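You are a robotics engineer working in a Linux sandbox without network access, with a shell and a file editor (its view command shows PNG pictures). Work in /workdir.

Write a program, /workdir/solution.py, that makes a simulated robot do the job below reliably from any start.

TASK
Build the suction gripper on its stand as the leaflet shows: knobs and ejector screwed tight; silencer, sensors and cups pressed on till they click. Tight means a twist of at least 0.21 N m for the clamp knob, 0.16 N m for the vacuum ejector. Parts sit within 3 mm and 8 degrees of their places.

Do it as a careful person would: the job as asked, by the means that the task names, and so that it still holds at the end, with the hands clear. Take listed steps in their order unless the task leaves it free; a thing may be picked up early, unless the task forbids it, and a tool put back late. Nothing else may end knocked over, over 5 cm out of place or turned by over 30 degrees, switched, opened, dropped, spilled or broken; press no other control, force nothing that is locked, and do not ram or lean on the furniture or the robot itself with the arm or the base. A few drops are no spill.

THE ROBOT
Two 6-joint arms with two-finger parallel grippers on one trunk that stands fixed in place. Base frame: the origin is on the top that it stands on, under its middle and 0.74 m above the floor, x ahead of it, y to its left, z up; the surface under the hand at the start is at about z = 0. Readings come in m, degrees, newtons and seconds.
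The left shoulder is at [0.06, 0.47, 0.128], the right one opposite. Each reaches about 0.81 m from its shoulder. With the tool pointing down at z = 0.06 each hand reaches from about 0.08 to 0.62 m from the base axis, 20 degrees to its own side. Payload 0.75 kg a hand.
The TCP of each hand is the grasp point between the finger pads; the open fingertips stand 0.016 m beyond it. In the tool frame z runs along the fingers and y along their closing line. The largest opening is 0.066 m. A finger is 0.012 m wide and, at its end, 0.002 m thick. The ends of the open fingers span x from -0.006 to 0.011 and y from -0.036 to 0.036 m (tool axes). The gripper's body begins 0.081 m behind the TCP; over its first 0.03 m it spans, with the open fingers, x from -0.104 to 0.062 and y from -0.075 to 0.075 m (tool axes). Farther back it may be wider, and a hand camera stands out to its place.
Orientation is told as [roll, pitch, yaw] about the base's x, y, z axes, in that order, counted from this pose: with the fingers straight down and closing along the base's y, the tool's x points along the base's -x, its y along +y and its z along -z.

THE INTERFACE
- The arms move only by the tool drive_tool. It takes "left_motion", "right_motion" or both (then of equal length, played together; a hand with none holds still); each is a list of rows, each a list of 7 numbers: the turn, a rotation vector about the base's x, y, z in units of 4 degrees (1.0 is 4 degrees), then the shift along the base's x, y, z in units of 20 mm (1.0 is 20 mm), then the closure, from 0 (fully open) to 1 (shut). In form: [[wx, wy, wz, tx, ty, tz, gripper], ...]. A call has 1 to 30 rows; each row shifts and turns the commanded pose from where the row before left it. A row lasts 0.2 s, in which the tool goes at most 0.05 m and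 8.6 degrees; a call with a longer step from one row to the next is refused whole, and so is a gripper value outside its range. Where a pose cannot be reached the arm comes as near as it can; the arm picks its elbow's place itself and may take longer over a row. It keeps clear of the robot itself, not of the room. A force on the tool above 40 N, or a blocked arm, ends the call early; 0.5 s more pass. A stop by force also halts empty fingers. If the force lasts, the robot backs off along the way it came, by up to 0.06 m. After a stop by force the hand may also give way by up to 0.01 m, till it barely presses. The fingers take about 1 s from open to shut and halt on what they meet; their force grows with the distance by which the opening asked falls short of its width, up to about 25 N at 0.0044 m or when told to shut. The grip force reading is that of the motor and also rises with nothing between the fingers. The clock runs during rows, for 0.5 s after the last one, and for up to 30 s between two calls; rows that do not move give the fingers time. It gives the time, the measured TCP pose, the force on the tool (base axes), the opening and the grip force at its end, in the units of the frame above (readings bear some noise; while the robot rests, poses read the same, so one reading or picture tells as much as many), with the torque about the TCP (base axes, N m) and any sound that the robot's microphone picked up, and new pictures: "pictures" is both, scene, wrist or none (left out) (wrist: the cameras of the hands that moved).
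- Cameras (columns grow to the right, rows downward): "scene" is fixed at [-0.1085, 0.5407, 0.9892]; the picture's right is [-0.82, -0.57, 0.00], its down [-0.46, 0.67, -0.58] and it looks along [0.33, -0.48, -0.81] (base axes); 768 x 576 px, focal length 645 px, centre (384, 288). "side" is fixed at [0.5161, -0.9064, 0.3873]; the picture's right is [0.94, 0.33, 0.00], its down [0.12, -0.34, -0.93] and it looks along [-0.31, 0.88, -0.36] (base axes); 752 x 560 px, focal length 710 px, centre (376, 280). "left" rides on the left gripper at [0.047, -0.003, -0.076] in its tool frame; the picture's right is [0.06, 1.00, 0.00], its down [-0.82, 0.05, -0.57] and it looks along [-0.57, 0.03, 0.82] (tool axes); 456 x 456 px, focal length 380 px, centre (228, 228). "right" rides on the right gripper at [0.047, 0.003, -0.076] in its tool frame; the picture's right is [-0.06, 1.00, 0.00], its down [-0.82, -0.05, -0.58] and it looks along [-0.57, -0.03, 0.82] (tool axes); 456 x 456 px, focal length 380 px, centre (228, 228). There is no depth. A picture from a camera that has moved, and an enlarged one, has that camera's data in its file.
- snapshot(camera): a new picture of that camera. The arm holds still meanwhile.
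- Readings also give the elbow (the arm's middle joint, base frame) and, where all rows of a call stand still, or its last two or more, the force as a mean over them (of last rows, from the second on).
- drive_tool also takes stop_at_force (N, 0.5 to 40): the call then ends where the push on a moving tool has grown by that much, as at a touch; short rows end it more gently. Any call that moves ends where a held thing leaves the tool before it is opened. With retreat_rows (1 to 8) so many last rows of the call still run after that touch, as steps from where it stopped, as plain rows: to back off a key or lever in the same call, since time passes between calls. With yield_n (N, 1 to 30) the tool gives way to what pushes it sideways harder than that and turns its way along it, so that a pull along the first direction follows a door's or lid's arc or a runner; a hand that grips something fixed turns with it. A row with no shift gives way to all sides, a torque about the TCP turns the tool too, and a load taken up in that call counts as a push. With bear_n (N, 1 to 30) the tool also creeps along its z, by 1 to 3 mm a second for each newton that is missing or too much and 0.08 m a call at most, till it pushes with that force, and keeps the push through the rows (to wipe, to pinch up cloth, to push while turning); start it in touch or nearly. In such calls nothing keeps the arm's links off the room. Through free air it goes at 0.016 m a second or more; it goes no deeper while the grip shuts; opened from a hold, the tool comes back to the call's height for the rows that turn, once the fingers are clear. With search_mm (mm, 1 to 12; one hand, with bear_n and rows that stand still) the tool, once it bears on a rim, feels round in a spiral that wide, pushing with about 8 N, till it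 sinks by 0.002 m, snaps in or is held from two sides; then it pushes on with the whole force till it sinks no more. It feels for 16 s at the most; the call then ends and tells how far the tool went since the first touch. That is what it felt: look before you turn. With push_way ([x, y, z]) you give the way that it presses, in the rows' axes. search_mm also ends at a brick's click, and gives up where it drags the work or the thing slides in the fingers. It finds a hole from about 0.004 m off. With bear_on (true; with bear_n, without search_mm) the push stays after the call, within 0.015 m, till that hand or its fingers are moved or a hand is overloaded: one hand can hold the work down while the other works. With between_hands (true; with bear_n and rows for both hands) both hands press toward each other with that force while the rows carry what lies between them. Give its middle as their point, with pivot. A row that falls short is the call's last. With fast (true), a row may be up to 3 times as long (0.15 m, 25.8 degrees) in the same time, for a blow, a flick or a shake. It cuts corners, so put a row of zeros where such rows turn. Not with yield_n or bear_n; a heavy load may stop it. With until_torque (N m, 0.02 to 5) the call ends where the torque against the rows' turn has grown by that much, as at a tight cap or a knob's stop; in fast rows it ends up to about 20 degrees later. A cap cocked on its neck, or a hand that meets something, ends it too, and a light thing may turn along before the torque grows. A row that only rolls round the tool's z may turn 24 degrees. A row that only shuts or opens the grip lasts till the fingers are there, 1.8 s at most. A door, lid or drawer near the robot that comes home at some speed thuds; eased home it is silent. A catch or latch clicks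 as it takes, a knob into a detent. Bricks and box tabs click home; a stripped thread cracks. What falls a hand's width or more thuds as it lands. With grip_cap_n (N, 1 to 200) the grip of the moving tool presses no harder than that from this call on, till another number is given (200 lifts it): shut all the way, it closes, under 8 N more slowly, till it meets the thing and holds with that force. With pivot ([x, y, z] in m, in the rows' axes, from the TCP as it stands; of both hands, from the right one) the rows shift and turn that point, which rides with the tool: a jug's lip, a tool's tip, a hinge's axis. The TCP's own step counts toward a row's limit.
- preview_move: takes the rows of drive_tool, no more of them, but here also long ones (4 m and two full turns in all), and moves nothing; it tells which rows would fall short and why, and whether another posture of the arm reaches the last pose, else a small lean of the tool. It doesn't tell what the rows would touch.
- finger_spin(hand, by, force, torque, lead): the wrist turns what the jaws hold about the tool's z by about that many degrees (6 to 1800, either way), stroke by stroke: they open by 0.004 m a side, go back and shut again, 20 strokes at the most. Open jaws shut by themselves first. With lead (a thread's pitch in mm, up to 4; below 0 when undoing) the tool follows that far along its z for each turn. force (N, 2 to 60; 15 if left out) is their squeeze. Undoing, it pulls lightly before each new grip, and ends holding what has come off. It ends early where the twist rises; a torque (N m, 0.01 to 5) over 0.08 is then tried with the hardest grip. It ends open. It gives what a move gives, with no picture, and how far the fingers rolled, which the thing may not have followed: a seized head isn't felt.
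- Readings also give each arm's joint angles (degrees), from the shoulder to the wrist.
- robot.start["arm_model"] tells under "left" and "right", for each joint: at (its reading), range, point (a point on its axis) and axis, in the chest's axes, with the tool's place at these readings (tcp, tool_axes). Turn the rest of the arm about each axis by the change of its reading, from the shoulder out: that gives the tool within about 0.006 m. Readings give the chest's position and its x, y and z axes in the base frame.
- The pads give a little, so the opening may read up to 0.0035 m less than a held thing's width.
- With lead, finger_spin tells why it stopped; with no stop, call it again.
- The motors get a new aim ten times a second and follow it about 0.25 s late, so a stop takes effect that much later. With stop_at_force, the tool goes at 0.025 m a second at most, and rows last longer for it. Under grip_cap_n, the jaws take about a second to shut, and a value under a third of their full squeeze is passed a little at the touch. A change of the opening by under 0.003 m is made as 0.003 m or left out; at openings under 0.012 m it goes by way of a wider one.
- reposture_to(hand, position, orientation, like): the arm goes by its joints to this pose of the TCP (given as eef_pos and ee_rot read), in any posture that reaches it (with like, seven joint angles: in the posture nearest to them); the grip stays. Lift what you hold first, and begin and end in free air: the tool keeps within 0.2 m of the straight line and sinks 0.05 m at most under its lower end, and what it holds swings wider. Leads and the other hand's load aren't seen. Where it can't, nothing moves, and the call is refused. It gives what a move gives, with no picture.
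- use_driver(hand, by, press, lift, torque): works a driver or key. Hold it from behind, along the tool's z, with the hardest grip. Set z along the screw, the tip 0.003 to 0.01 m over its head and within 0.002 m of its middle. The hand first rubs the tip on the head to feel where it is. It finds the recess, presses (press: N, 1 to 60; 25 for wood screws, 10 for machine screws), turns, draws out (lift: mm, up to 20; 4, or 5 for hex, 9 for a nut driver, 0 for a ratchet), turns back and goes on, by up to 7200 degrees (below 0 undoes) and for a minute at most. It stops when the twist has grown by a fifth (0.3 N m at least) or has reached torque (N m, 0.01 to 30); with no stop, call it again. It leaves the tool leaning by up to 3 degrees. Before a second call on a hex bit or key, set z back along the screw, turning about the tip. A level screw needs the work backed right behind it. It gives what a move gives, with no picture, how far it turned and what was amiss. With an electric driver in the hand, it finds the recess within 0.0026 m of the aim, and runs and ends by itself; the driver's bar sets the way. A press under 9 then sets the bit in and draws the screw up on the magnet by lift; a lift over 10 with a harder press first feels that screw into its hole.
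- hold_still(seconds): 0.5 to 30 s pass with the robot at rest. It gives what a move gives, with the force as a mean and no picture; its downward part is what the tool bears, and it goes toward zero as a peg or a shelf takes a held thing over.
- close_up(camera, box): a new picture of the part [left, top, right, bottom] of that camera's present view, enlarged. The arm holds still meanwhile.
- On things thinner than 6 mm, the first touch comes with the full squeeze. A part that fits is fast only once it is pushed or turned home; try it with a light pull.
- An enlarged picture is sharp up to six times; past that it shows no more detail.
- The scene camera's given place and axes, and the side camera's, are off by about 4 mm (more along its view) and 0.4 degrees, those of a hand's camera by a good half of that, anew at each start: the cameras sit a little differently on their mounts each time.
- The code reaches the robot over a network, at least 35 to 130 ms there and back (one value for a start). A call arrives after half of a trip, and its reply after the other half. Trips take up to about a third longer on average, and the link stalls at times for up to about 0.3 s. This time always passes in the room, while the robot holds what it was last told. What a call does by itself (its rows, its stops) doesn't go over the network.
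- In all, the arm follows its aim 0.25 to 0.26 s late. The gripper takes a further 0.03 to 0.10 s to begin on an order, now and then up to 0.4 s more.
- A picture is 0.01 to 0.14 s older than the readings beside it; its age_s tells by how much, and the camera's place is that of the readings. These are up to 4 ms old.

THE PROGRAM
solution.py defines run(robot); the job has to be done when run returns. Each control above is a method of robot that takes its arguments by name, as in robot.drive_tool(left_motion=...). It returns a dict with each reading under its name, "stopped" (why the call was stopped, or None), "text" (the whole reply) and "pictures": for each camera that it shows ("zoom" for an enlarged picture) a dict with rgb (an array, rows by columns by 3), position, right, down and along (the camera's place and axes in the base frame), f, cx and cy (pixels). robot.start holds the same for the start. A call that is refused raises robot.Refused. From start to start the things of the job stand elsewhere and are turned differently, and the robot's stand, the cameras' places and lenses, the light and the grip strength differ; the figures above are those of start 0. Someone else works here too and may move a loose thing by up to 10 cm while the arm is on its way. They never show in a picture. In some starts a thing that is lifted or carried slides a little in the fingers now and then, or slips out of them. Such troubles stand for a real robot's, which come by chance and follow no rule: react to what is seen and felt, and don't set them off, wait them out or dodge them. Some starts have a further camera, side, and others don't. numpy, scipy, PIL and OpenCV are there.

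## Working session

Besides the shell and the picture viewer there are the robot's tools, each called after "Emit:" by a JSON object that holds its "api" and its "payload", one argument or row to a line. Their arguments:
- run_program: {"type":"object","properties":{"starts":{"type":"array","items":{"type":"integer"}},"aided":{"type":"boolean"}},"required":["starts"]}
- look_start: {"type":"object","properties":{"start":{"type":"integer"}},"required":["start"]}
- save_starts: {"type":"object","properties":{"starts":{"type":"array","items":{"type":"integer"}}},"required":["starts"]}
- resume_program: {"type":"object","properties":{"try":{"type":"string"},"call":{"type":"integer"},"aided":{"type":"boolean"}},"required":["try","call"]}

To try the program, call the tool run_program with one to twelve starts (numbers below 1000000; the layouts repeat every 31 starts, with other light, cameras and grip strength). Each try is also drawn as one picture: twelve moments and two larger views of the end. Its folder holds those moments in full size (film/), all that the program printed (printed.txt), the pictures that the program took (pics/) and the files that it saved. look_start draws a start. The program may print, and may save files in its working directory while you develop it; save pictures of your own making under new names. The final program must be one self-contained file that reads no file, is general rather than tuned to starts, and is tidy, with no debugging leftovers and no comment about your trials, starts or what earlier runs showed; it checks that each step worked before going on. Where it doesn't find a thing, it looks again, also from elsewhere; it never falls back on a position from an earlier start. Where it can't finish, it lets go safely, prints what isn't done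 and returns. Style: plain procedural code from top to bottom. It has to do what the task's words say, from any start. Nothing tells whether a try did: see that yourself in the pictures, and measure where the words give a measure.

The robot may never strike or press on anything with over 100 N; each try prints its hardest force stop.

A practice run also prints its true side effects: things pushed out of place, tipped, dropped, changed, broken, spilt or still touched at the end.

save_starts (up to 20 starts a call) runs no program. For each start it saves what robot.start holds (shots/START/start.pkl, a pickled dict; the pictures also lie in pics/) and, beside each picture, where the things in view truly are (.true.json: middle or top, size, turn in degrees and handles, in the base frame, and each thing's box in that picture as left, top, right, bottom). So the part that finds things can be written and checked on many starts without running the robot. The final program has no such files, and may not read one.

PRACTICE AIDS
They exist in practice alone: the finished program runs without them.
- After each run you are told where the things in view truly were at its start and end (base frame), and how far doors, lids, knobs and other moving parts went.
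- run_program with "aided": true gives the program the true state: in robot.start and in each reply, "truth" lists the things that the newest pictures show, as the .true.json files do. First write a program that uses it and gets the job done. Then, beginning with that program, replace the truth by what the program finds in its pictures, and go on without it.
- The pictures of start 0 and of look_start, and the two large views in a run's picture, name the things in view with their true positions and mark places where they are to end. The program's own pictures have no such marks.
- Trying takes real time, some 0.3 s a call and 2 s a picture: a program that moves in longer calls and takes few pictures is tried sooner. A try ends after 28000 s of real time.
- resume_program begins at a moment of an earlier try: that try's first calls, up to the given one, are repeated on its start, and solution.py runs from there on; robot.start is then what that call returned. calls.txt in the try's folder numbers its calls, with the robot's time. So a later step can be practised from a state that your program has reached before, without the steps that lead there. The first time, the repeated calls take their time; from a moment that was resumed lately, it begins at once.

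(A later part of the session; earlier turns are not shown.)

```bash
cd /workdir && cat src/d_models.py src/e_parts.py src/f_room.py
```

```text
# ---------------------------------------------------------------- the fixtures, the parts and the hand (mm)

STAND = shape(
    block("grey", 0, 12, 79.1, 124.1) + rod("black", 12, 35.1, 30.9) + block("white", 11, 12.2, 6.6, 60, -68, 0)[:1] + oblong(12.2, 6.6, 60, -68, 0)
    + [i for s in PAIR for i in lathe("steel", [(35.1, 3.9), (44, 3.9), (46.1, 2.5)], 0, 21 * s)
       + block("black", 12, 35.8, 14.8, 9.8, 0, 85 * s)]
    + [i for s in PAIR for t in PAIR for i in rod("black", 12, 55.5, 6.8, 58 * t, 85 * s)
       + [("ring", 68 * t, 113 * s, 12.8, 4.5)]])
TRAY = shape(
    block("wood", 0, 14, 90, 120) + [("ring", 81 * t, 111 * s, 15, 4.5) for s in PAIR for t in PAIR]
    + [i for y in (-90, -30, 30, 90) for i in rod("steel", 14, 20, 2.7, -65, y) + rod("steel", 14, 22, 4.2, 0, y)]
    + rod("steel", 14, 19.3, 2.7, 65, 30) + rod("steel", 14, 20.4, 4, 65, 90)
    + [("ring", 65, y, 14, 5.75) for y in (-90, -30)])
LEAFLET = shape(loop([(0, -209, 2), (0, 209, 2), (150.6, 209, 262.3), (150.6, -209, 262.3)]))
LEAFLET_BULK = [(shape(block("white", 0, 302, 6, 211, 5, 0)), pose(R=rot_y(30 * DEG))),
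                (shape(block("white", 0, 12, 110, 211, 115, 0) + block("white", 0, 110, 60, 211, 135, 0)), pose())]
TRUNK = shape(rod("robot", 0, 45, 56) + rod("robot", 45, 110, 46) + rod("robot", 110, 800, 30, -8, 0)
              + [i for s in PAIR for i in rod("robot", 0, 12, 104, 60, 470 * s) + rod("robot", 12, 78, 56, 60, 470 * s)
                 + rod("robot", 78, 160, 42, 60, 470 * s) + block("robot", 0, 45, 80, 52, -60, 470 * s)])


def finger_edges(width):
    return shape([line for s in PAIR for y in [s * width / MM / 2] for line in (
        ("line", 9, y, 16, -1.4, y, 16), ("line", 9, y, 16, 17.4, y + 2.24 * s, -12),
        ("line", -1.4, y, 16, -10.4, y + 2.24 * s, -12))])


def finger_corners(width, s):
    corners = np.array([(9, 0, 16), (-1.4, 0, 16), (9, 2, 16), (23, 5, -36), (25, 5, -46), (25, 22, -46),
                        (19, 18, -24), (-27, 5, -40), (-27, 22, -40), (-20, 5, -75), (20, 5, -60), (20, 22, -60)])
    return (corners * MM + [0, width / 2, 0]) * [1, s, 1]


def finger_cloud():
    """Points on one finger, y counted from its gripping face."""
    points = []
    for back in (0, 3, 6, 10, 14, 19, 25, 32, 40, 48, 56, 66, 78, 90):
        low, high = (-1.4 - 0.45 * back, 9 + 0.28 * back) if back < 60 else (-27, 27) if back < 70 else (-20, 20)
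        for x in np.linspace(low, high, 4 if back < 12 else 6):
            points += [(x, 0.08 * min(back, 60), 16 - back), (x, min(1.5 + 0.42 * back, 23), 16 - back)]
    return np.array(points) * MM


FINGER = finger_cloud()
PALM = np.array([(x, y, -92, 12) for x in (-8, 8) for y in range(-66, 67, 12)]
                + [(x, y, -101, 6) for x in (-30, 30) for y in range(-60, 61, 15)]
                + [(52, 0, -84, 14), (38, 0, -93, 8), (-8, 0, -130, 36), (-8, 0, -165, 36), (0, 0, -200, 40)]
                + [(x, y, z, 11) for x, z in ((-101, -112), (-109, -126), (-86, -122), (-72, -133), (-55, -142))
                   for y in (-15, 0, 15)]) * MM


def spots(model, colour):
    """Points spread over those faces of a shape that have one colour."""
    points = []
    for hull, paint in zip(model["hulls"], model["colour"]):
        low, high = hull[:16:2], hull[16::2]
        if paint == colour:
            points += [0.7 * low + 0.3 * high, 0.3 * low + 0.7 * high]
            points += [end.mean(0) + s * (end - end.mean(0)) for end in (low, high) for s in (0.55, 0.8)]
    return np.unique(np.vstack(points).round(6), axis=0) if points else np.zeros((0, 3))


def part_kind(items, count, colour, rests, width, holds, entry, bulk=None, spins=None):
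    """A kind of part. It stands on z = 0 as it is built in; rests are the tilts at which it can lie (degrees);
    a hold is (lean of the fingers against its axis, height on the axis, depth from the fingertips);
    entry is how far it goes onto its seat; spins are the turns about its axis that leave it the same."""
    model = shape(items)
    bulk = shape(bulk) if bulk else model
    return {"model": model, "bulk": bulk, "skin": outline(bulk, np.ones(3), 6 * MM)[0], "count": count,
            "spots": {paint: spots(bulk, paint) for paint in (colour, "brass")}, "colour": colour,
            "rests": np.array(rests) * DEG, "width": width * MM, "entry": entry * MM, "spins": spins,
            "holds": [(lean * DEG, height * MM, depth * MM) for leans, height, depths in holds
                      for lean in sorted({s * a for a in leans for s in PAIR}) for depth in depths]}


KINDS = {
    "spine": part_kind(
        block("white", 0, 20, 15, 108) + lathe("steel", [(20, 4.5), (31.3, 4.5), (32, 3.8)])
        + [i for s in PAIR for i in lathe("steel", [(20, 3.95), (45, 3.95), (46, 2.95)], 0, 85 * s)
           + [("ring", 0, 44 * s, 20, 5)] + block("white", 20, 24.9, 15, 2.45, 0, 67.5 * s)
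           + block("white", 20, 24.9, 15, 2.45, 0, 102.5 * s)],
        1, "white", [0], 30, [((0, 15, 30), 12, (8, 5))], 10, spins=(np.pi / 2, -np.pi / 2)),
    "cross arm": part_kind(
        block("blue", 0, 12, 73, 13) + [("ring", 0, 0, 12, 4.45)]
        + [i for x in (-58, 58) for i in lathe("steel", [(16, 4.95), (41.9, 4.95), (43, 3.85)], x)
           + lathe("brass", [(43, 3.5), (49.7, 3.5), (51, 2.35)], x) + [("cone", x, 0, 12, 16, 8.2, 8.2, "steel")]
           + star(12, 9.4, 0, 6, x, np.pi / 6) + star(16, 9.4, 0, 6, x, np.pi / 6)],
        2, "blue", [0], 26, [((0,), 10, (6,)), ((15,), 10, (4.7,)), ((30,), 10, (4,))], 26, spins=(0, np.pi)),
    "knob": part_kind(
        rod("brass", 0, 9.5, 8.1) + star(9.5, 14, 1.04, 36) + star(18.5, 14, 1.04, 36) + star(20, 12.6, 1.04, 36)
        + [("ring", 0, 0, 20, 4.75), ("cone", 0, 0, 9.5, 18.5, 12.9, 12.9, "black")]
        + [("cone", 11.4 * np.cos(a), 11.4 * np.sin(a), 9.5, 18.5, 3.6, 3.6, "black") for a in np.arange(6) * np.pi / 3],
        2, "black", [0, 54, 90, 180], 29, [((0,), 14, (8, 5)), ((25, 45), 14, (6, 4)), ((135,), 13, (2.5,))], 14,
        bulk=rod("brass", 0, 9.5, 8.1) + rod("black", 9.5, 20, 15)),
    "ejector": part_kind(
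        lathe("red", [(0, 13.9), (14.4, 13.9), (29.3, 13.9), (30, 13.2)]) + [("ring", 0, 0, 0, 5.5)]
        + lathe("brass", [(30, 3.5), (37, 3.5), (38, 2.6)]),
        1, "red", [90, 0], 28, [((0,), 20, (11, 6)), ((40, 45, 50, 90), 16, (8, 5))], 12),
    "silencer": part_kind(
        lathe("white", [(0, 9), (22, 9), (24, 7)]) + [("ring", 0, 0, 0, 4.7)],
        1, "white", [90, 0, 180], 18, [((0, 20), 15, (8, 5)), ((45, 52, 60, 90, 135), 14, (5, 3.5))], 8),
    "sensor": part_kind(
        lathe("brass", [(0, 3.7), (1.3, 5), (11, 5)]) + rod("steel", 11, 41, 8)
        + lathe("orange", [(41, 8), (52, 8), (53, 7)])[1:],
        2, "orange", [90], 16, [((0, 20), 44, (9,)), ((45, 52, 60), 41, (4.5, 3.5)), ((70, 90, 110), 30, (4.5,))], 11),
    "spring": part_kind(
        rod("yellow", 1.5, 24.5, 8.45) + [("ring", 0, 0, z, 5.3) for z in (0.5, 25.5)],
        4, "yellow", [0, 90], 17, [((0, 20, 35), 16, (9, 5)), ((45, 52, 60, 90), 14, (4.5, 3.5))], 35,
        bulk=rod("yellow", 0, 26, 8.6)),
    "cup": part_kind(
        lathe("green", [(0, 8.7), (10, 9), (12, 15), (14, 16), (16.1, 14.3), (24, 17.5)]) + [("ring", 0, 0, 0, 4.6)],
        4, "green", [0, 59, 82, 180], 34, [((0, 15, 30, 45, 60), 19, (9, 6)), ((90, 135), 17, (2.5,))], 8),
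}


def middle(part):
    return apply(part["T"], KINDS[part["kind"]]["model"]["middle"])


def tilt_of(T):
    return angle(T[:3, 2], EZ)


def level_at(p):
    """The height of what lies under a point: the stand's plate, the tray or the table."""
    for T, half, top in ((S["stand"], (0.08, 0.125), 0.012), (S["tray"], (0.09, 0.12), 0.014)):
        if (abs(apply(inv(T), p)[:2]) < half).all():
            return top
    return 0.0


def resting(kind, p, yaw, tilt):
    """The pose of a part that lies with its middle over a point."""
    R = rot_z(yaw) @ rot_y(tilt)
    centre = R @ KINDS[kind]["model"]["middle"]
    return pose((p[0] - centre[0], p[1] - centre[1], level_at(p) - (KINDS[kind]["skin"] @ R[2]).min()), R)

# ---------------------------------------------------------------- clearances

def fixtures():
    return [(STAND, S["stand"]), (TRAY, S["tray"])]


def furniture():
    return [(TRUNK, pose())] + [(model, S["leaflet"] @ T) for model, T in LEAFLET_BULK]


def placed_shape(part):
    return KINDS[part["kind"]]["bulk"], part["T"]


def solids(things):
    """All cones and boxes of some placed shapes: centres, axes, half sizes, roundness and reach."""
    centres, axes, halves, rounds = [], [], [], []
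    for model, T in things:
        for rows, is_round in ((model["cone"], True), (model["box"], False)):
            half = rows[:, 4:].max(1, initial=0)[:, None] * [1, 1] if is_round else rows[:, 4:]
            centres.append(apply(T, np.c_[rows[:, :2], rows[:, 2:4].mean(1)]))
            halves.append(np.c_[half, (rows[:, 3] - rows[:, 2]) / 2])
            axes += [T[:3, :3]] * len(rows)
            rounds += [is_round] * len(rows)
    centres, axes, halves = np.vstack(centres), np.array(axes), np.vstack(halves)
    return centres, axes, halves, np.array(rounds), np.einsum("mij,mj->mi", abs(axes), halves)


def others_than(*but):
    """The parts that are not in a hand, except the given ones."""
    return [p for p in S["parts"] if all(p is not b for b in (*but, *S["held"].values()))]


def room(*but, more=()):
    """Everything that a hand has to keep off, except the given parts."""
    return solids(fixtures() + furniture() + [placed_shape(p) for p in [*others_than(*but), *more]])


def distance(space, P, radius=0.0, far=0.03):
    """The least gap between balls round the points P and the solids of a room."""
    centres, axes, halves, rounds, reach = space
    pad = far + np.max(radius)
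    near = ((centres + reach > P.min(0) - pad) & (centres - reach < P.max(0) + pad)).all(1)
    if not near.any():
        return far
    local = abs((P[None] - centres[near, None]) @ axes[near])
    out = local - halves[near, None]
    rings = rounds[near]
    out[rings, :, 0] = np.hypot(local[rings, :, 0], local[rings, :, 1]) - halves[near][rings, :1]
    out[rings, :, 1] = -1
    gaps = np.sqrt((np.maximum(out, 0) ** 2).sum(2)) + np.minimum(out.max(2), 0)
    return min(far, float((gaps - radius).min()))


def finger_points(width):
    one = FINGER + [0, width / 2, 0]
    return np.vstack([one, one * [1, -1, 1]])


def finger_gap(space, T, width):
    return distance(space, apply(T, finger_points(width)))


def body_gap(space, side, T, q):
    """The least gap of the hand's body and the forearm to the room, the table, the upper arm and the other hand."""
    elbow, wrist = apply(S["base"][side], arm_points(q))
    palm, radius = apply(T, PALM[:, :3]), PALM[:, 3]
    forearm = wrist + np.linspace(0.15, 1, 7)[:, None] * (elbow - wrist)
    upper = SHOULDER[side] + np.linspace(0.15, 0.7, 6)[:, None] * (elbow - SHOULDER[side])
    other = apply(S["at"]["left" if side == "right" else "right"], [[0, 0, -0.11]])
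    return min(distance(space, palm, radius), distance(space, forearm, 0.035), (palm[:, 2] - radius).min(),
               (np.linalg.norm(palm[:, None] - upper, axis=2) - radius[:, None]).min() - 0.03,
               (np.linalg.norm(palm - other, axis=1) - radius).min() - 0.13)


def reach(side, T, spare=3 * DEG):
    """Joint angles for a true tool pose, if the arm gets there with room to spare."""
    q = inverse(side, T)
    if q is None or q[2] < 29 * DEG or q[4] < 18 * DEG:
        return None
    read = q - S["offsets"][side]
    return q if (read > Q_LOW + spare).all() and (read < Q_HIGH - spare).all() else None
```

```bash
cd /workdir && cat src/g_move.py src/h_look.py
```

```text
# ---------------------------------------------------------------- moving the arms

OPEN = 0.066
SLACK = np.array([0.12, 0.68, 0.33, 0.08, 0.14, 0.16]) * DEG    # how far each joint trails its command, by friction


def call(name, **arguments):
    reply = getattr(S["robot"], name)(**arguments)
    if "left_eef_pos" in reply:
        S["reply"] = reply
        for side in SIDES:
            q = read_angles(side, read_pose(reply, side))
            S["q"][side] = S["q"][side] if q is None else q
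        update_hands()
    return reply


def update_hands():
    S["at"] = {side: forward(side, S["q"][side] + S["offsets"][side]) for side in SIDES}
    for side, part in S["held"].items():
        if part:
            part["T"] = S["at"][side] @ part["in_hand"]


def opening(side):
    return S["reply"][side + "_grip_width"]


def row(A, B, side):
    return [float(v) for v in (*rotvec(B[:3, :3] @ A[:3, :3].T) / (4 * DEG), *(B[:3, 3] - A[:3, 3]) / 0.02,
                               S["closure"][side])]


def rows_to(A, B, side):
    n = int(max(np.linalg.norm(B[:3, 3] - A[:3, 3]) / 0.049, np.linalg.norm(rotvec(B @ inv(A))) / (8.5 * DEG))) + 1
    return [row(between(A, B, i / n), between(A, B, (i + 1) / n), side) for i in range(n)]


def command(q, lead):
    """The pose to ask for, so that the soft joints come to rest at these readings."""
    T = arm_pose(q)
    swung = rot_z(q[0]) @ rot_y(q[1] + q[2])
    droop = [np.cross(axis, T[:3, 2])[2] for axis in (swung[:, 1], swung[:, 2], swung @ rot_z(q[3])[:, 1])]
    fore = np.sin(q[1] + q[2])
    sag = [0, 0.4 * droop[0] - 1.22 * np.sin(q[1] + CRANK) - 0.36 * fore, -0.39 * fore, 0.43 * droop[1],
           0.38 * droop[2], 0]
    return arm_pose(q + np.array(sag) * DEG + SLACK * lead)


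def drive(side, rows, **options):
    """Play rows on one arm. Raises an error if the hand loses what it holds."""
    reply = call("drive_tool", **{side + "_motion": rows}, **options)
    if reply["stopped"]:
        S["lead"][side], S["aim"][side] = np.zeros(6), S["q"][side]
    part = S["held"][side]
    if part and S["closure"][side] == 1 and opening(side) < 0.4 * KINDS[part["kind"]]["width"]:
        S["held"][side] = None
        lose(part)
        raise RuntimeError("the %s slipped out of the hand" % part["kind"])
    return reply


def follow(side, path, rest=0, **options):
    """Drive along true joint angles, leading each joint by what its friction takes."""
    begin = S["q"][side]
    scatter = 0.3 * np.clip(S["aim"][side] - begin, -0.3 * DEG, 0.3 * DEG)
    lead = S["lead"][side].copy()
    rows, before, aim = [], begin, command(begin + scatter, lead)
    for q in path:
        q = q - S["offsets"][side]
        lead = np.clip(lead + (q - before) / (0.25 * DEG + 0.3 * SLACK), -1, 1)
        ahead = command(q, lead)
        rows += rows_to(aim, ahead, side)
        before, aim = q, ahead
    rows += [row(aim, aim, side)] * rest
    S["aim"][side] = before
    pictures = options.pop("pictures", None)
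    while rows:
        now, rows = (rows, []) if len(rows) <= 30 else (rows[:26], rows[26:])
        wanted = {"pictures": pictures} if pictures and not rows else {}
        reply = drive(side, now, **options, **wanted)
        if reply["stopped"]:
            raise RuntimeError("the %s arm was stopped: %s" % (side, reply["stopped"]))
    stuck = abs(S["q"][side] - begin) < 0.08 * DEG
    S["lead"][side] = np.where(stuck, np.clip(lead + (before - S["q"][side]) / SLACK, -1, 1), lead)
    return reply


def eased(n):
    s = np.arange(1, n + 1) / n
    return 0.6 * s + 0.2 * (1 - np.cos(np.pi * s))


def swing(side, q0, q1):
    """An even path in joint space."""
    samples = [forward(side, q0 + s * (q1 - q0)) for s in np.linspace(0, 1, 5)]
    n = max(max(np.linalg.norm(b[:3, 3] - a[:3, 3]) / 0.036, np.linalg.norm(rotvec(b @ inv(a))) / (6.5 * DEG))
            for a, b in zip(samples, samples[1:]))
    return [q0 + s * (q1 - q0) for s in eased(int(4 * n) + 1)]


def line(side, A, B, pace=0.02):
    """Joint angles along a straight line, or None if some of it is out of reach."""
    n = int(max(np.linalg.norm(B[:3, 3] - A[:3, 3]) / pace, np.linalg.norm(rotvec(B @ inv(A))) / (5 * DEG))) + 1
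    path = [inverse(side, between(A, B, s)) for s in eased(n)]
    if any(q is None for q in path) or abs(np.diff([inverse(side, A)] + path, axis=0)).max() > 0.6:
        return None
    return path


def straight(side, T, pace=0.02, **options):
    path = line(side, S["at"][side], T, pace)
    if path is None:
        raise RuntimeError("a straight move is out of reach")
    return follow(side, path, **options)


def miss(side, T, point=(0.004, 0, 0.016)):
    return apply(T, point) - apply(S["at"][side], point)


def settle(side, T, within=0.5 * MM, point=(0.004, 0, 0.016), tries=4):
    """Correct the hand's pose in small steps till a point of it is in place."""
    for _ in range(tries):
        if np.linalg.norm(miss(side, T, point)) < within and np.linalg.norm(rotvec(T @ inv(S["at"][side]))) < 0.7 * DEG:
            return
        straight(side, T, 0.004)


def path_gap(space, side, path, width):
    held = S["held"][side]
    gap = 1.0
    for q in path:
        T = forward(side, q)
        gap = min(gap, body_gap(space, side, T, q), finger_gap(space, T, width), T[2, 3] - 0.016)
        if held:
            points = apply(T @ held["in_hand"], KINDS[held["kind"]]["skin"])
            gap = min(gap, distance(space, points), points[:, 2].min())
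        if gap < 0:
            break
    return gap


def raised(side, q, height, most=0.57):
    """The same wrist angles with the wrist at least so high, drawn in as far as that needs."""
    T = forward(side, q)
    out = (T[:3, 3] - HAND * T[:3, 2] - SHOULDER[side])
    rise = max(height - T[2, 3], 0)
    radius = np.hypot(*out[:2])
    inward = radius - np.clip(radius, 0.22, min(most, np.sqrt(max(0.585 ** 2 - (out[2] + rise) ** 2, 0.05))))
    up = inverse(side, shifted(T, rise * EZ - inward * unit(out * [1, 1, 0])))
    if up is None:
        return q
    up[3:] = np.where(abs(up[3:] - q[3:]) > 1, q[3:], up[3:])
    return np.clip(up, Q_LOW + S["offsets"][side] + 2 * DEG, Q_HIGH + S["offsets"][side] - 2 * DEG)


def route(side, goal, space):
    """The lowest way through free air to some joint angles."""
    here = S["q"][side] + S["offsets"][side]
    width = max(opening(side), OPEN * (1 - S["closure"][side]))
    wanted = min(0.018, 0.75 * min(path_gap(space, side, [q], width) for q in (here, goal)))
    ways = [[]]
    for most in (0.57, 0.45, 0.33):
        for height in (0.11, 0.15, 0.19, 0.24):
            a, b = raised(side, here, height, most), raised(side, goal, height, most)
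            ways += [[a], [b], [a, b], [a, np.r_[a[:3], b[3:]], b], [a, np.r_[b[:3], a[3:]], b]]
    best = None
    for vias in ways:
        stops = [here] + vias + [goal]
        path = [q for a, b in zip(stops, stops[1:]) if abs(a - b).max() > 1e-6 for q in swing(side, a, b)] or [goal]
        gap = path_gap(space, side, path, width)
        if gap >= wanted:
            return path
        if best is None or gap > best[0]:
            best = gap, path
    if best[0] < min(wanted, 0.004):
        raise RuntimeError("no clear way for the %s arm" % side)
    return best[1]


def travel(side, T, **options):
    park("left" if side == "right" else "right")
    S["busy"] = side
    return follow(side, route(side, inverse(side, T), room()), **options)


def set_opening(side, width):
    S["closure"][side] = float(np.clip(1 - width / OPEN, 0, 1))


def grip(side, width, **options):
    set_opening(side, width)
    return drive(side, [row(pose(), pose(), side)], **options)


def roll(side, by, step=23 * DEG, **options):
    """Turn the hand about its own axis. Gives the angle turned and whether the turn was stopped."""
    begin, n = S["q"][side][5], int(abs(by) / step) + 1
    one = row(pose(), pose(R=turn(arm_pose(S["q"][side])[:3, 2] * by / n)), side)
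    stopped = drive(side, [one] * n, **options)["stopped"]
    S["aim"][side] = S["q"][side]
    return S["q"][side][5] - begin, bool(stopped)


def push(side, way, force, **options):
    """Bear on something along a true direction."""
    q = inverse(side, shifted(S["at"][side], 0.004 * way)) - S["offsets"][side]
    told_way = unit(arm_pose(q)[:3, 3] - arm_pose(S["q"][side])[:3, 3])
    reply = drive(side, [row(pose(), pose(), side)] * options.pop("rows", 2), bear_n=force,
                  push_way=told_way.tolist(), **options)
    S["lead"][side], S["aim"][side] = np.zeros(6), S["q"][side]
    return reply


def tool_pose(p, yaw=0.0, tilt=0.0):
    """Fingers down, then leant so that the camera's side comes down, then turned about the vertical."""
    return pose(p, rot_z(yaw) @ rot_y(-tilt) @ DOWN)


def park(side):
    T = tool_pose(SHOULDER[side] + [0.27, 0.04 if side == "left" else -0.04, 0.14])
    if np.linalg.norm(S["at"][side][:3, 3] - T[:3, 3]) > 0.04:
        follow(side, route(side, inverse(side, T), room()))


# ---------------------------------------------------------------- hand cameras and calibration

def camera_pose(picture):
    u, _, v = np.linalg.svd(np.c_[picture["right"], picture["down"], picture["along"]])
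    return pose(picture["position"], u @ v)


def view_of(picture, T):
    tone, grain = tone_of(picture["rgb"])
    return {"T": T, "f": picture["f"], "c": np.array([picture["cx"], picture["cy"]]) - 0.5, "rgb": picture["rgb"],
            "tone": tone, "grain": grain, "free": np.ones(tone.shape[:2], np.uint8), "arms": dict(S["q"])}


def hand_view(side, picture, masked=True):
    """A hand camera's picture with the camera's true pose; the fingers are blanked out."""
    q = read_angles(side, camera_pose(picture) @ inv(S["told_mount"][side]))
    tool = forward(side, q + S["offsets"][side])
    view = view_of(picture, tool @ S["mount"][side])
    view.update(side=side, q=q, tool=tool)
    for s in PAIR if masked else ():
        corners = project(view, apply(tool, finger_corners(opening(side), s)))[0]
        hull = cv2.convexHull(np.clip(corners, -20000, 20000).round().astype(np.int32))
        cv2.fillConvexPoly(view["free"], hull, 0)
        cv2.polylines(view["free"], [hull], True, 0, 3 + int(picture["f"] / 130))
    return view


def snap(side):
    return hand_view(side, call("snapshot", camera=side)["pictures"][side])


def zoom(view, points, margin=14):
    """An enlarged picture of some points, from where the hand stands."""
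    px = project(view, points)[0]
    size = view["free"].shape[0]
    half = np.clip((px.max(0) - px.min(0)).max() / 2 + margin, 55, size / 2)
    u, v = np.clip((px.max(0) + px.min(0)) / 2, half, size - half)
    box = [int(u - half), int(v - half), int(u - half) + int(2 * half), int(v - half) + int(2 * half)]
    return hand_view(view["side"], call("close_up", camera=view["side"], box=box)["pictures"]["zoom"])


def halved(view):
    """The same view at half size."""
    rgb = cv2.resize(view["rgb"], None, fx=0.5, fy=0.5, interpolation=cv2.INTER_AREA)
    tone, grain = tone_of(rgb)
    kept = {key: view[key] for key in ("T", "arms", "side", "q", "tool")}
    return dict(kept, f=view["f"] / 2, c=(view["c"] - 0.5) / 2, rgb=rgb, tone=tone, grain=grain,
                free=view["free"][::2, ::2].copy())


def find_fingers(side, picture):
    """Where the camera sits, by the outline of the open fingers."""
    view = view_of(picture, S["mount"][side])
    model = finger_edges(opening(side))
    guess = slide(view, model, pose(), 36)[0][1]
    T, agree, _, _ = fit([view], model, guess, belief([0, 0, 0.016], 4, 0.05), reaches=(6, 5, 4, 3, 2, 1.2, 1.2))
    if agree > 0.75:
        S["finger_marks"].append((side, apply(inv(view["T"]) @ T, [0.004, 0, 0.016])))


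def calibrated(x):
    """The stand, the tray, the joint offsets and the camera mounts that a parameter vector stands for."""
    stand = pose((x[0], x[1], 0), rot_z(x[2]))
    out = {"stand": stand, "tray": stand @ pose((x[3], x[4], 0), rot_z(x[5])), "offsets": {}, "mount": {},
           "base": {}}
    for side, p in zip(SIDES, (x[6:23], x[23:40])):
        told = S["told_mount"][side]
        out["offsets"][side] = p[:6]
        out["mount"][side] = pose(told[:3, 3] + p[6:9], turn(p[9:12]) @ told[:3, :3])
        out["base"][side] = pose(SHOULDER[side] + p[12:15], turn([p[15], p[16], 0]))
    return out


def sighting_misfit(state, sighting):
    side, q, name, seen, root = sighting
    camera = state["base"][side] @ arm_pose(q + state["offsets"][side]) @ state["mount"][side]
    error = inv(seen) @ inv(camera) @ state[name]
    return root @ np.r_[error[:3, 3], cv2.Rodrigues(error[:3, :3])[0][:, 0]]


def calibrate():
    """Solve for the joint offsets, the camera mounts and the fixtures' places from all sightings so far."""
    arm = np.r_[np.array([1.2, 0.4, 0.4, 3, 3, 3]) * DEG, [3 * MM] * 3, [0.25 * DEG] * 3, 4 * MM, 4 * MM, MM,
                [0.3 * DEG] * 2]
    doubt = np.r_[0.2, 0.2, 3 * DEG, 0.01, 0.01, 2 * DEG, arm, arm]
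    usual = np.r_[0.3, 0, 0, 0.01, -0.3, np.zeros(35)]
    x = S["x"]
    for _ in range(3):
        states = [calibrated(x + 1e-6 * e) for e in np.vstack([np.zeros(40), np.eye(40)])]
        H, g = np.diag(doubt ** -2), (usual - x) / doubt ** 2
        terms = [(s[0], lambda state, s=s: sighting_misfit(state, s)) for s in S["sightings"]]
        terms += [(side, lambda state, side=side, mark=mark:
                   (apply(state["mount"][side], mark) - [0.004, 0, 0.016]) / np.array([0.3, 0.3, 0.8]) / MM)
                  for side, mark in S["finger_marks"]]
        for side, misfit in terms:
            r, J = misfit(states[0]), np.zeros((40, 6))
            for k in [*range(6), *(range(6, 23) if side == "left" else range(23, 40))]:
                J[k, :len(r)] = (misfit(states[k + 1]) - r) / 1e-6
            weight = 1 / (1 + r @ r / 40) if len(S["sightings"]) > 4 else 1
            H += weight * J @ J.T
            g -= weight * J[:, :len(r)] @ r
        step = np.linalg.solve(H, g)
        x = x + step
        if abs(step).max() < 2e-4:
            break
    before = S["stand"]
    S.update(calibrated(x), x=x)
    for part in S["parts"]:
        part["T"] = S["stand"] @ inv(before) @ part["T"]
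    update_hands()


def note_sighting(view, name, T, info):
    """Keep a fixture's pose as a camera saw it, with its weight in the fixture's own frame."""
    axes = np.kron(np.eye(2), T[:3, :3])
    arm = apply(inv(T), view["T"][:3, 3])
    lever = np.eye(6)
    lever[:3, 3:] = np.cross(np.eye(3), arm)
    noise = lever @ np.diag(np.r_[[0.25 * MM] * 3, [0.06 * DEG] * 3] ** 2) @ lever.T
    root = np.linalg.cholesky(np.linalg.inv(6 * axes.T @ np.linalg.inv(info) @ axes + noise)).T
    S["sightings"].append((view["side"], view["q"], name, inv(view["T"]) @ T, root))


def search_fixture(view, model, T, radius, yaws, scales=(0,)):
    """A fixture's pose in a picture whose camera pose is only roughly known."""
    tries = []
    for yaw in yaws:
        for scale in scales:
            guess = shifted(T @ pose(R=rot_z(yaw * DEG)), scale * (T[:3, 3] - view["T"][:3, 3]))
            tries += slide(view, model, guess, radius, keep=2)
    tries.sort(key=lambda t: -t[0])
    fits = [fit([view], model, guess, belief(guess[:3, 3], 20, 6), reaches=(6, 5, 4, 3, 2, 1.2, 1.2))
            for _, guess in tries[:4]]
    return max(fits, key=lambda f: f[1]) if fits else (T, 0, 0, None)


def sight_fixtures(view):
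    """Use a view for the calibration, if it shows the stand or the tray."""
    side = view["side"]
    known = sum(s[0] == side for s in S["sightings"])
    found = False
    for name, model in (("stand", STAND), ("tray", TRAY)):
        if len(seen_edges(view, model, S[name])[0]) < 130 or (name == "tray" and not known):
            continue
        if known >= 3:
            T, agree, count, info = search_fixture(view, model, S[name], 14, (0,))
        else:
            T, agree, count, info = search_fixture(view, model, S[name], 50 if known else 150, (-8, -4, 0, 4, 8),
                                                   (-0.06, 0, 0.06))
        if agree > 0.58 and count > 110:
            note_sighting(view, name, T, info)
            found = True
    if found:
        calibrate()
        view["tool"] = forward(side, view["q"] + S["offsets"][side])
        view["T"] = view["tool"] @ S["mount"][side]
    return found


SWEET = unit(np.array([-0.33, 0, 1.0]))    # the line of sight just clear of the fingertips, in the tool's axes


def look_pose(side, point, distances, yaws, tilts, space):
    """The handiest tool pose that shows a point, or None."""
    here = S["q"][side] + S["offsets"][side]
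    options = []
    for rank, far in enumerate(distances):
        for order, tilt in enumerate(tilts):
            for yaw in yaws:
                T = tool_pose((0, 0, 0), yaw, tilt)
                T[:3, 3] = point - T[:3, :3] @ (S["mount"][side][:3, 3] + far * SWEET)
                q = reach(side, T)
                if q is not None:
                    options.append((rank + 0.7 * order + abs(q - here).max() + 0.3 * abs(q[5]), T, q))
    for _, T, q in sorted(options, key=lambda o: o[0]):
        if path_gap(space, side, [q], OPEN) > 0.015:
            return T
    return None


ALL_ROUND = np.arange(-180, 180, 20) * DEG


def view_from(side, T):
    if not S["held"][side]:
        set_opening(side, OPEN)
    return hand_view(side, travel(side, T, rest=1, pictures="wrist")["pictures"][side])


def look(side, point, distances=(0.17, 0.21, 0.26), yaws=ALL_ROUND, tilts=(0, 0.3, -0.3, 0.6)):
    """Go and take a picture of a point; None if the arm has no pose for that."""
    T = look_pose(side, np.asarray(point, float), distances, yaws, tilts, room())
    return None if T is None else view_from(side, T)


def begin(robot):
    start = robot.start
    S.update(robot=robot, reply=start, parts=[], built={}, sightings=[], finger_marks=[], balance={}, lens={}, busy=None,
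             q={side: read_angles(side, read_pose(start, side)) for side in SIDES},
             told_mount={side: inv(read_pose(start, side)) @ camera_pose(start["pictures"][side]) for side in SIDES},
             lead={side: np.zeros(6) for side in SIDES}, closure=dict.fromkeys(SIDES, 0.0), held=dict.fromkeys(SIDES),
             x=np.r_[0.3, 0, 0, 0.01, -0.3, np.zeros(35)], leaflet=pose((0.6, 0, 0)))
    S.update(calibrated(S["x"]), aim=dict(S["q"]))
    update_hands()
    for side in SIDES:
        find_fingers(side, start["pictures"][side])
    calibrate()


def level_search(view, model, centre, radius):
    """The pose of a fixture that stands on the table, from a fixed camera."""
    tries = []
    for yaw in range(-12, 13, 4):
        tries += slide(view, model, pose((*centre, 0), rot_z(yaw * DEG)), radius, keep=2)
    tries.sort(key=lambda t: -t[0])
    fits = []
    for _, T in tries[:5]:
        p = on_level(view, project(view, T[:3, 3])[0], 0)[0]
        fits.append(fit([view], model, pose(p, T[:3, :3]), belief(p, (20, 20, 2), (0.3, 0.3, 6)),
                        reaches=(6, 5, 4, 3, 2, 1.2, 1.2)))
    return max(fits, key=lambda f: f[1]) if fits else (None, 0)


def scene_view():
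    picture = call("snapshot", camera="scene")["pictures"]["scene"]
    return view_of(picture, camera_pose(picture))


def find_fixtures():
    view = scene_view()
    T, agree = level_search(view, STAND, (0.29, 0.03), 0.16 * view["f"] / np.linalg.norm(view["T"][:3, 3] - [0.3, 0, 0]))[:2]
    if agree > 0.5:
        S["x"][:3] = T[0, 3], T[1, 3], rotvec(T)[2]
        S.update(calibrated(S["x"]))
    T, agree = level_search(view, LEAFLET, S["stand"][:2, 3] + [0.2, 0], 80)[:2]
    S["leaflet"] = T if agree > 0.5 else shifted(S["stand"], [0.17, 0, 0])
```

```bash
cd /workdir && cat src/i_find.py src/j_survey.py
```

```text
# ---------------------------------------------------------------- finding the parts

TABLE_TONE = np.array([0.53, 0.51, 0.44], np.float32)
BENCH_LOW, BENCH_HIGH = np.array([-0.12, -0.64]), np.array([0.66, 0.66])


def cover(view, things, colours=None, grow=0.0):
    """The pixels that some placed shapes fill, or their pieces of certain colours."""
    mask = np.zeros(view["free"].shape, np.uint8)
    for model, T in things:
        px, depth = project(view, apply(T, model["hulls"].reshape(-1, 3)))
        for corners, far, paint in zip(px.reshape(-1, 32, 2), depth.reshape(-1, 32), model["colour"]):
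            if far.max() > 0.03 and (colours is None or paint in colours):
                hull = cv2.convexHull(np.clip(corners, -20000, 20000).round().astype(np.int32))
                cv2.fillConvexPoly(mask, hull, 1)
                cv2.polylines(mask, [hull], True, 1, 1 + 2 * int(min(grow * view["f"] / far.mean(), 50)))
    return mask > 0


def arm_shapes(view):
    """Rough shapes of the arms, without the forearm and hand that carry the camera."""
    things = []
    for side, q in view["arms"].items():
        elbow, wrist = apply(S["base"][side], arm_points(q + S["offsets"][side]))
        links = [(SHOULDER[side], elbow, 55), (elbow, wrist, 50), (wrist, forward(side, q)[:3, 3], 110)]
        for a, b, radius in links[:1] if side == view.get("side") else links:
            R = turn(unit(np.cross(EZ, b - a)) * angle(EZ, b - a))
            things.append((shape(rod("robot", -30, np.linalg.norm(b - a) / MM + 30, radius)), pose(a, R)))
    return things


def survey_maps(view):
    """Add to a view where it shows the bench, how far that is, and which pixels have which part's colour."""
    if "paints" in view:
        return
    h, w = view["free"].shape
    v, u = np.mgrid[1.5:h:4, 1.5:w:4]
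    ground = on_level(view, np.c_[u.ravel(), v.ravel()], 0.01)
    on_bench = ((ground[:, :2] > BENCH_LOW) & (ground[:, :2] < BENCH_HIGH)).all(1).reshape(u.shape)
    view["far"] = cv2.resize(np.minimum(project(view, ground)[1], 2).reshape(u.shape).astype(np.float32), (w, h))
    view["bench"] = (cv2.resize(on_bench.astype(np.uint8), (w, h)) > 0) & (view["free"] > 0) & ~cover(
        view, furniture() + arm_shapes(view), grow=0.004)
    rgb = cv2.GaussianBlur(view["rgb"].astype(np.float32) / 255, (0, 0), 0.8)
    bare = (view["bench"] & ~cover(view, fixtures(), grow=0.02))[::4, ::4]
    camera = view.get("side", "scene")
    if bare.mean() > 0.2 and view["far"][::4, ::4][bare].mean() * w / view["f"] > 0.2:
        S["balance"][camera] = TABLE_TONE / np.median(rgb[::4, ::4][bare], axis=0)
    rgb *= S["balance"].get(camera, np.ones(3, np.float32))
    hue, sat, val = cv2.split(cv2.cvtColor(rgb, cv2.COLOR_RGB2HSV))
    view["paints"] = {
        "green": (hue > 110) & (hue < 175) & (sat > 0.35) & (val > 0.08),
        "blue": (hue > 195) & (hue < 230) & (sat > 0.42) & (val > 0.15),
        "red": ((hue < 14) | (hue > 345)) & (sat > 0.45) & (val > 0.12),
        "orange": (hue >= 14) & (hue < 34) & (sat > 0.62) & (val > 0.2),
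        "yellow": (hue > 39) & (hue < 64) & (sat > 0.55) & (val > 0.12),
        "brass": (hue > 27) & (hue < 58) & (sat > 0.48),
        "white": (rgb.min(2) > 0.56) & (sat < 0.3),
        "black": (val < 0.36) & ((sat < 0.3) | (val < 0.12))}


def in_the_way(views, model, T, but=()):
    """The shapes that may hide some of a placed shape."""
    things = fixtures() + [placed_shape(p) for p in S["parts"] if all(p is not b for b in but)]
    centres = np.array([apply(place, other["middle"]) for other, place in things])
    room_for = np.array([other["radius"] for other, _ in things]) + model["radius"]
    near = np.zeros(len(things), bool)
    for view in views:
        eye, way = view["T"][:3, 3], apply(T, model["middle"]) - view["T"][:3, 3]
        along = np.clip((centres - eye) @ way / (way @ way), 0, 1)
        near |= np.linalg.norm(centres - eye - along[:, None] * way, axis=1) < room_for
    return [thing for thing, close in zip(things, near) if close]


def showing(view, kind, T, others, colour=None):
    """What share of a part's coloured faces a view should show, and what share of that has their colour."""
    colour = colour or KINDS[kind]["colour"]
    P = KINDS[kind]["spots"][colour]
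    P = apply(T, P[~hidden(KINDS[kind]["bulk"], apply(inv(T), view["T"][:3, 3]), P)])
    px = project(view, P)[0]
    seen = in_sight(view, px)
    u, v = px[seen].round().astype(int).T
    seen[seen] = view["bench"][v, u]
    for other, place in others:
        back = inv(place)
        seen[seen] = ~hidden(other, apply(back, view["T"][:3, 3]), apply(back, P[seen]))
    if not seen.any():
        return 0.0, 0.0
    u, v = px[seen].round().astype(int).T
    return seen.mean(), view["paints"][colour][v, u].mean()


def standing_out(view, kind, T):
    """What share of the pixels just round a part has another colour."""
    body = [(KINDS[kind]["bulk"], T)]
    rim = cover(view, body, grow=0.007) & ~cover(view, body, grow=0.003) & (view["free"] > 0)
    return 1 - view["paints"][KINDS[kind]["colour"]][rim].mean() if rim.any() else 0.0


def lying_belief(kind, T, shift=5.0, lean=1.0):
    """How a part that lies on something may differ from a pose: it can shift and turn, but hardly rise."""
    return belief(apply(T, KINDS[kind]["model"]["middle"]), (shift, shift, 0.8 * lean), (lean, lean, 12))


def guesses(view, kind, px, blob):
    """Poses at which a part could give a patch of its colour."""
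    K = KINDS[kind]
    if K["spins"]:
        v, u = np.nonzero(blob)
        flat = on_level(view, np.c_[u, v][::3], 0.016)
        way = np.linalg.svd(flat - flat.mean(0), full_matrices=False)[2][0]
        along = (flat - flat.mean(0)) @ way
        half = abs(K["skin"]).max()
        shifts = {round(s / 0.01) * 0.01 for s in (along.min() + half, along.max() - half)}
        return [resting(kind, flat.mean(0) + s * way, np.arctan2(way[1], way[0]) + K["spins"][0] + d * DEG, 0)
                for s in shifts for d in (-4, 0, 4)]
    out = []
    for tilt in K["rests"]:
        level = abs(np.sin(tilt)) < 0.1
        for yaw in np.arange(0, 60, 15 if kind == "knob" else 60) if level else np.arange(0, 360, 20):
            T = resting(kind, on_level(view, px, 0.02)[0], yaw * DEG, tilt)
            for _ in range(2):
                spot = apply(T, K["spots"][K["colour"]].mean(0))
                T = resting(kind, apply(T, K["model"]["middle"]) + on_level(view, px, spot[2])[0] - spot, yaw * DEG, tilt)
            out.append(T)
    return out


def judge(view, kind, T, others, lean=1.0):
    """Fit a part to a view. Gives a part, with a merit (0 to 1) for how well the picture bears it out."""
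    model = KINDS[kind]["model"]
    T, agree, count, _ = fit([view], model, T, lying_belief(kind, T, lean=lean), others)
    share, colour = showing(view, kind, T, others)
    colour = min(1.0, 1.6 * colour) * min(1.0, 1.15 * standing_out(view, kind, T))
    if kind in ("ejector", "sensor", "knob"):
        shown, brass = showing(view, kind, T, others, "brass")
        colour *= 1 - 0.5 * min(1.0, 3 * shown) * max(0.0, 1 - 1.6 * brass)
    by_colour = 0 if KINDS[kind]["colour"] in ("white", "black") else 0.3
    merit = (by_colour + (1 - by_colour) * agree) * colour * min(1.0, 1.5 * share) * min(1.0, count / 20)
    return {"kind": kind, "T": T, "merit": merit, "evidence": (agree - 0.3) * count * colour,
            "grain": np.linalg.norm(T[:3, 3] - view["T"][:3, 3]) / view["f"] / max(share, 0.1), "seated": False}


def identify(view, kind, poses, but=(), tries=3):
    """The best fit from among some guesses."""
    model = KINDS[kind]["model"]
    others = in_the_way([view], model, poses[0], but)
    slid = []
    for guess in poses:
        radius = 0.006 * view["f"] / np.linalg.norm(guess[:3, 3] - view["T"][:3, 3])
        for score, T in slide(view, model, guess, radius):
            centre = apply(T, model["middle"])
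            level = on_level(view, project(view, centre)[0], apply(guess, model["middle"])[2])[0]
            slid.append((score, round(tilt_of(T), 1), shifted(T, level - centre)))
    slid.sort(key=lambda s: -s[0])
    firsts = {tilt: k for k, (_, tilt, _) in reversed(list(enumerate(slid)))}
    chosen = [T for k, (score, _, T) in enumerate(slid) if k < tries or (k in firsts.values() and score > 0.6 * slid[0][0])]
    return max((judge(view, kind, T, others) for T in chosen), key=lambda p: p["evidence"], default=None)


def loose(kind=None):
    return [p for p in others_than() if not p["seated"] and kind in (None, p["kind"])]


def forget(part):
    S["parts"] = [p for p in S["parts"] if p is not part]


def lose(part):
    """Forget a part that is not where it was thought to be, and mark the bench round there for a new look."""
    forget(part)
    far = np.linalg.norm((CELLS - middle(part))[:, :2], axis=1)
    S["unseen"] = np.maximum(S["unseen"], S["open_cells"] * 6 * np.exp(-(far / 0.11) ** 2))


def overlap(a, b):
    space = solids([placed_shape(a)])
    return distance(space, np.vstack([apply(b["T"], KINDS[b["kind"]]["skin"]), middle(b)])) < -0.004


def review(view):
    """Improve the loose parts' poses by a closer view, and forget those that are no longer there."""
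    for part in loose():
        kind, far = part["kind"], np.linalg.norm(middle(part) - view["T"][:3, 3])
        others = in_the_way([view], KINDS[kind]["model"], part["T"], [part])
        share, colour = showing(view, kind, part["T"], others)
        if share < 0.6 or far / view["f"] > 0.0013:
            continue
        if colour < 0.2 and part["merit"] < 0.5 or colour < 0.05:
            forget(part)
        elif far / view["f"] / share < 0.8 * part["grain"] or colour < 0.5:
            again = identify(view, kind, [part["T"]], [part])
            if again and again["merit"] > max(0.45, 0.8 * part["merit"]):
                part.update(again)
            elif far / view["f"] / share < 1.3 * part["grain"]:
                forget(part)


def detect(view):
    """Bring the list of parts up to date with a view."""
    survey_maps(view)
    review(view)
    for kind in ("cross arm", "cup", "ejector", "sensor", "spring", "spine", "silencer", "knob"):
        K = KINDS[kind]
        known = cover(view, [placed_shape(p) for p in S["parts"]], grow=0.003)
        known |= cover(view, fixtures(), (K["colour"], "steel"), 0.003)
        mask = (view["paints"][K["colour"]] & view["bench"] & ~known & (view["far"] < 0.0014 * view["f"]))
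        mask = cv2.morphologyEx(mask.astype(np.uint8), cv2.MORPH_CLOSE, np.ones((3, 3), np.uint8))
        for _ in range(K["count"] + 3):
            if sum(p["kind"] == kind and p["merit"] > 0.6 for p in S["parts"]) >= K["count"]:
                break
            thick = cv2.distanceTransform(mask, cv2.DIST_L2, 3) * view["far"] / view["f"]
            v, u = np.unravel_index(thick.argmax(), thick.shape)
            if thick[v, u] < 0.2 * K["width"]:
                break
            labels = cv2.connectedComponents(mask)[1]
            blob = np.zeros_like(mask)
            cv2.circle(blob, (int(u), int(v)), int(K["model"]["radius"] * 1.2 * view["f"] / view["far"][v, u]), 1, -1)
            blob = (labels == labels[v, u]) & ((blob > 0) | bool(K["spins"]))
            part = identify(view, kind, guesses(view, kind, np.mean(np.nonzero(blob), axis=1)[::-1], blob))
            mask[blob] = 0
            if part and part["merit"] > 0.4:
                rivals = [p for p in S["parts"] if overlap(p, part) or overlap(part, p)]
                if all(any(p is q for q in loose()) and p["merit"] < part["merit"] for p in rivals):
                    for rival in rivals:
                        forget(rival)
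                    S["parts"].append(part)
                    mask[cover(view, [placed_shape(part)], grow=0.003)] = 0

# ---------------------------------------------------------------- looking round

CELLS = np.array([(x, y, 0.02) for x in np.arange(-0.07, 0.63, 0.025) for y in np.arange(-0.6, 0.63, 0.025)])


def cells_shown(view, usable):
    """Which cells of the bench a camera shows from near enough and steeply enough."""
    way = CELLS - view["T"][:3, 3]
    far = np.linalg.norm(way, axis=1)
    return in_sight(dict(free=usable), project(view, CELLS)[0], 24) & (far < 0.44) & (-way[:, 2] > 0.6 * far)


def take_in(view):
    """Use a hand camera's view for the calibration, the list of parts and the record of what has been seen."""
    sight_fixtures(view)
    if sum(s[0] == view["side"] for s in S["sightings"]) >= 3:
        detect(view)
        shown = cells_shown(view, cv2.erode(view["bench"].astype(np.uint8), np.ones((25, 25), np.uint8)))
        shown[shown] = ~hidden(STAND, apply(inv(S["stand"]), view["T"][:3, 3]), apply(inv(S["stand"]), CELLS[shown]))
        S["unseen"][shown] = 0


def calibrate_arm(side):
    """Look at the stand from several sides until the arm's true pose is known."""
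    toward = np.arctan2(*(S["stand"][:3, 3] - SHOULDER[side])[1::-1])
    out = 1 if side == "left" else -1
    for turned, tilt, far in ((0, 0, 0.28), (60, -0.3, 0.24), (120, 0.2, 0.22), (40, 0.5, 0.2), (-20, 0.5, 0.2),
                              (-70, 0.2, 0.22), (-110, -0.3, 0.24), (-40, -0.3, 0.2)):
        yaws = toward + (turned * out + np.array([0, 15, -15, 30, -30])) * DEG
        view = look(side, apply(S["stand"], [0, 0.03 * out, 0.02]), (far, far + 0.04, far - 0.03), yaws,
                    (tilt, tilt + 0.2, tilt - 0.2))
        if view:
            S["lens"][side] = {"f": view["f"], "c": view["c"], "free": cv2.erode(view["free"], np.ones((31, 31), np.uint8))}
            find_fingers(side, dict(view, cx=view["c"][0] + 0.5, cy=view["c"][1] + 0.5))
            take_in(view)
    if sum(s[0] == side for s in S["sightings"]) < 3:
        raise RuntimeError("the %s hand's camera does not find the stand" % side)


def vantage_points(side, far):
    """Tool poses that look down on the bench, each with its joint angles and the cells that it shows."""
    out = []
    for x in np.arange(0.02, 0.6, 0.11):
        for y in np.arange(-0.55, 0.6, 0.11):
            for yaw in np.arange(0, 360, 45) * DEG:
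                for tilt in (-0.5, -0.2):
                    T = tool_pose((0, 0, 0), yaw, tilt)
                    camera = T @ S["mount"][side]
                    T[:3, 3] = np.array([x, y, 0]) - far * camera[:3, 2] - camera[:3, 3]
                    q = reach(side, T, 8 * DEG)
                    if q is not None:
                        lens = dict(S["lens"][side], T=T @ S["mount"][side])
                        out.append((side, T, q, cells_shown(lens, lens["free"])))
    return out


def search(sides, done, far=0.34):
    """Look over the cells not yet seen, the most telling view first, until done() or nothing is left."""
    points = [point for side in sides for point in vantage_points(side, far)]
    while points and not done():
        gains = [S["unseen"] @ shown / (1 + abs(q - S["q"][side]).max() + 2 * (side != S["busy"]))
                 for side, _, q, shown in points]
        side, T, q, shown = points.pop(int(np.argmax(gains)))
        if max(gains) < 0.8:
            return
        if path_gap(room(), side, [q], OPEN) > 0.02:
            S["unseen"][shown] *= 0.25
            take_in(view_from(side, T))


def all_found():
    return all(sum(p["kind"] == kind and p["merit"] > 0.55 for p in S["parts"]) >= K["count"]
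               for kind, K in KINDS.items())


def first_look():
    """Find the fixtures, calibrate both arms on the stand and list the parts."""
    for side in SIDES:
        park(side)
    find_fixtures()
    space = solids(furniture())
    S["open_cells"] = np.array([distance(space, cell[None]) > 0.008 for cell in CELLS], float)
    for side, half in (("right", CELLS[:, 1] < 0), ("left", CELLS[:, 1] >= 0)):
        S["unseen"] = S["open_cells"] * half
        calibrate_arm(side)
        search([side], all_found)
```

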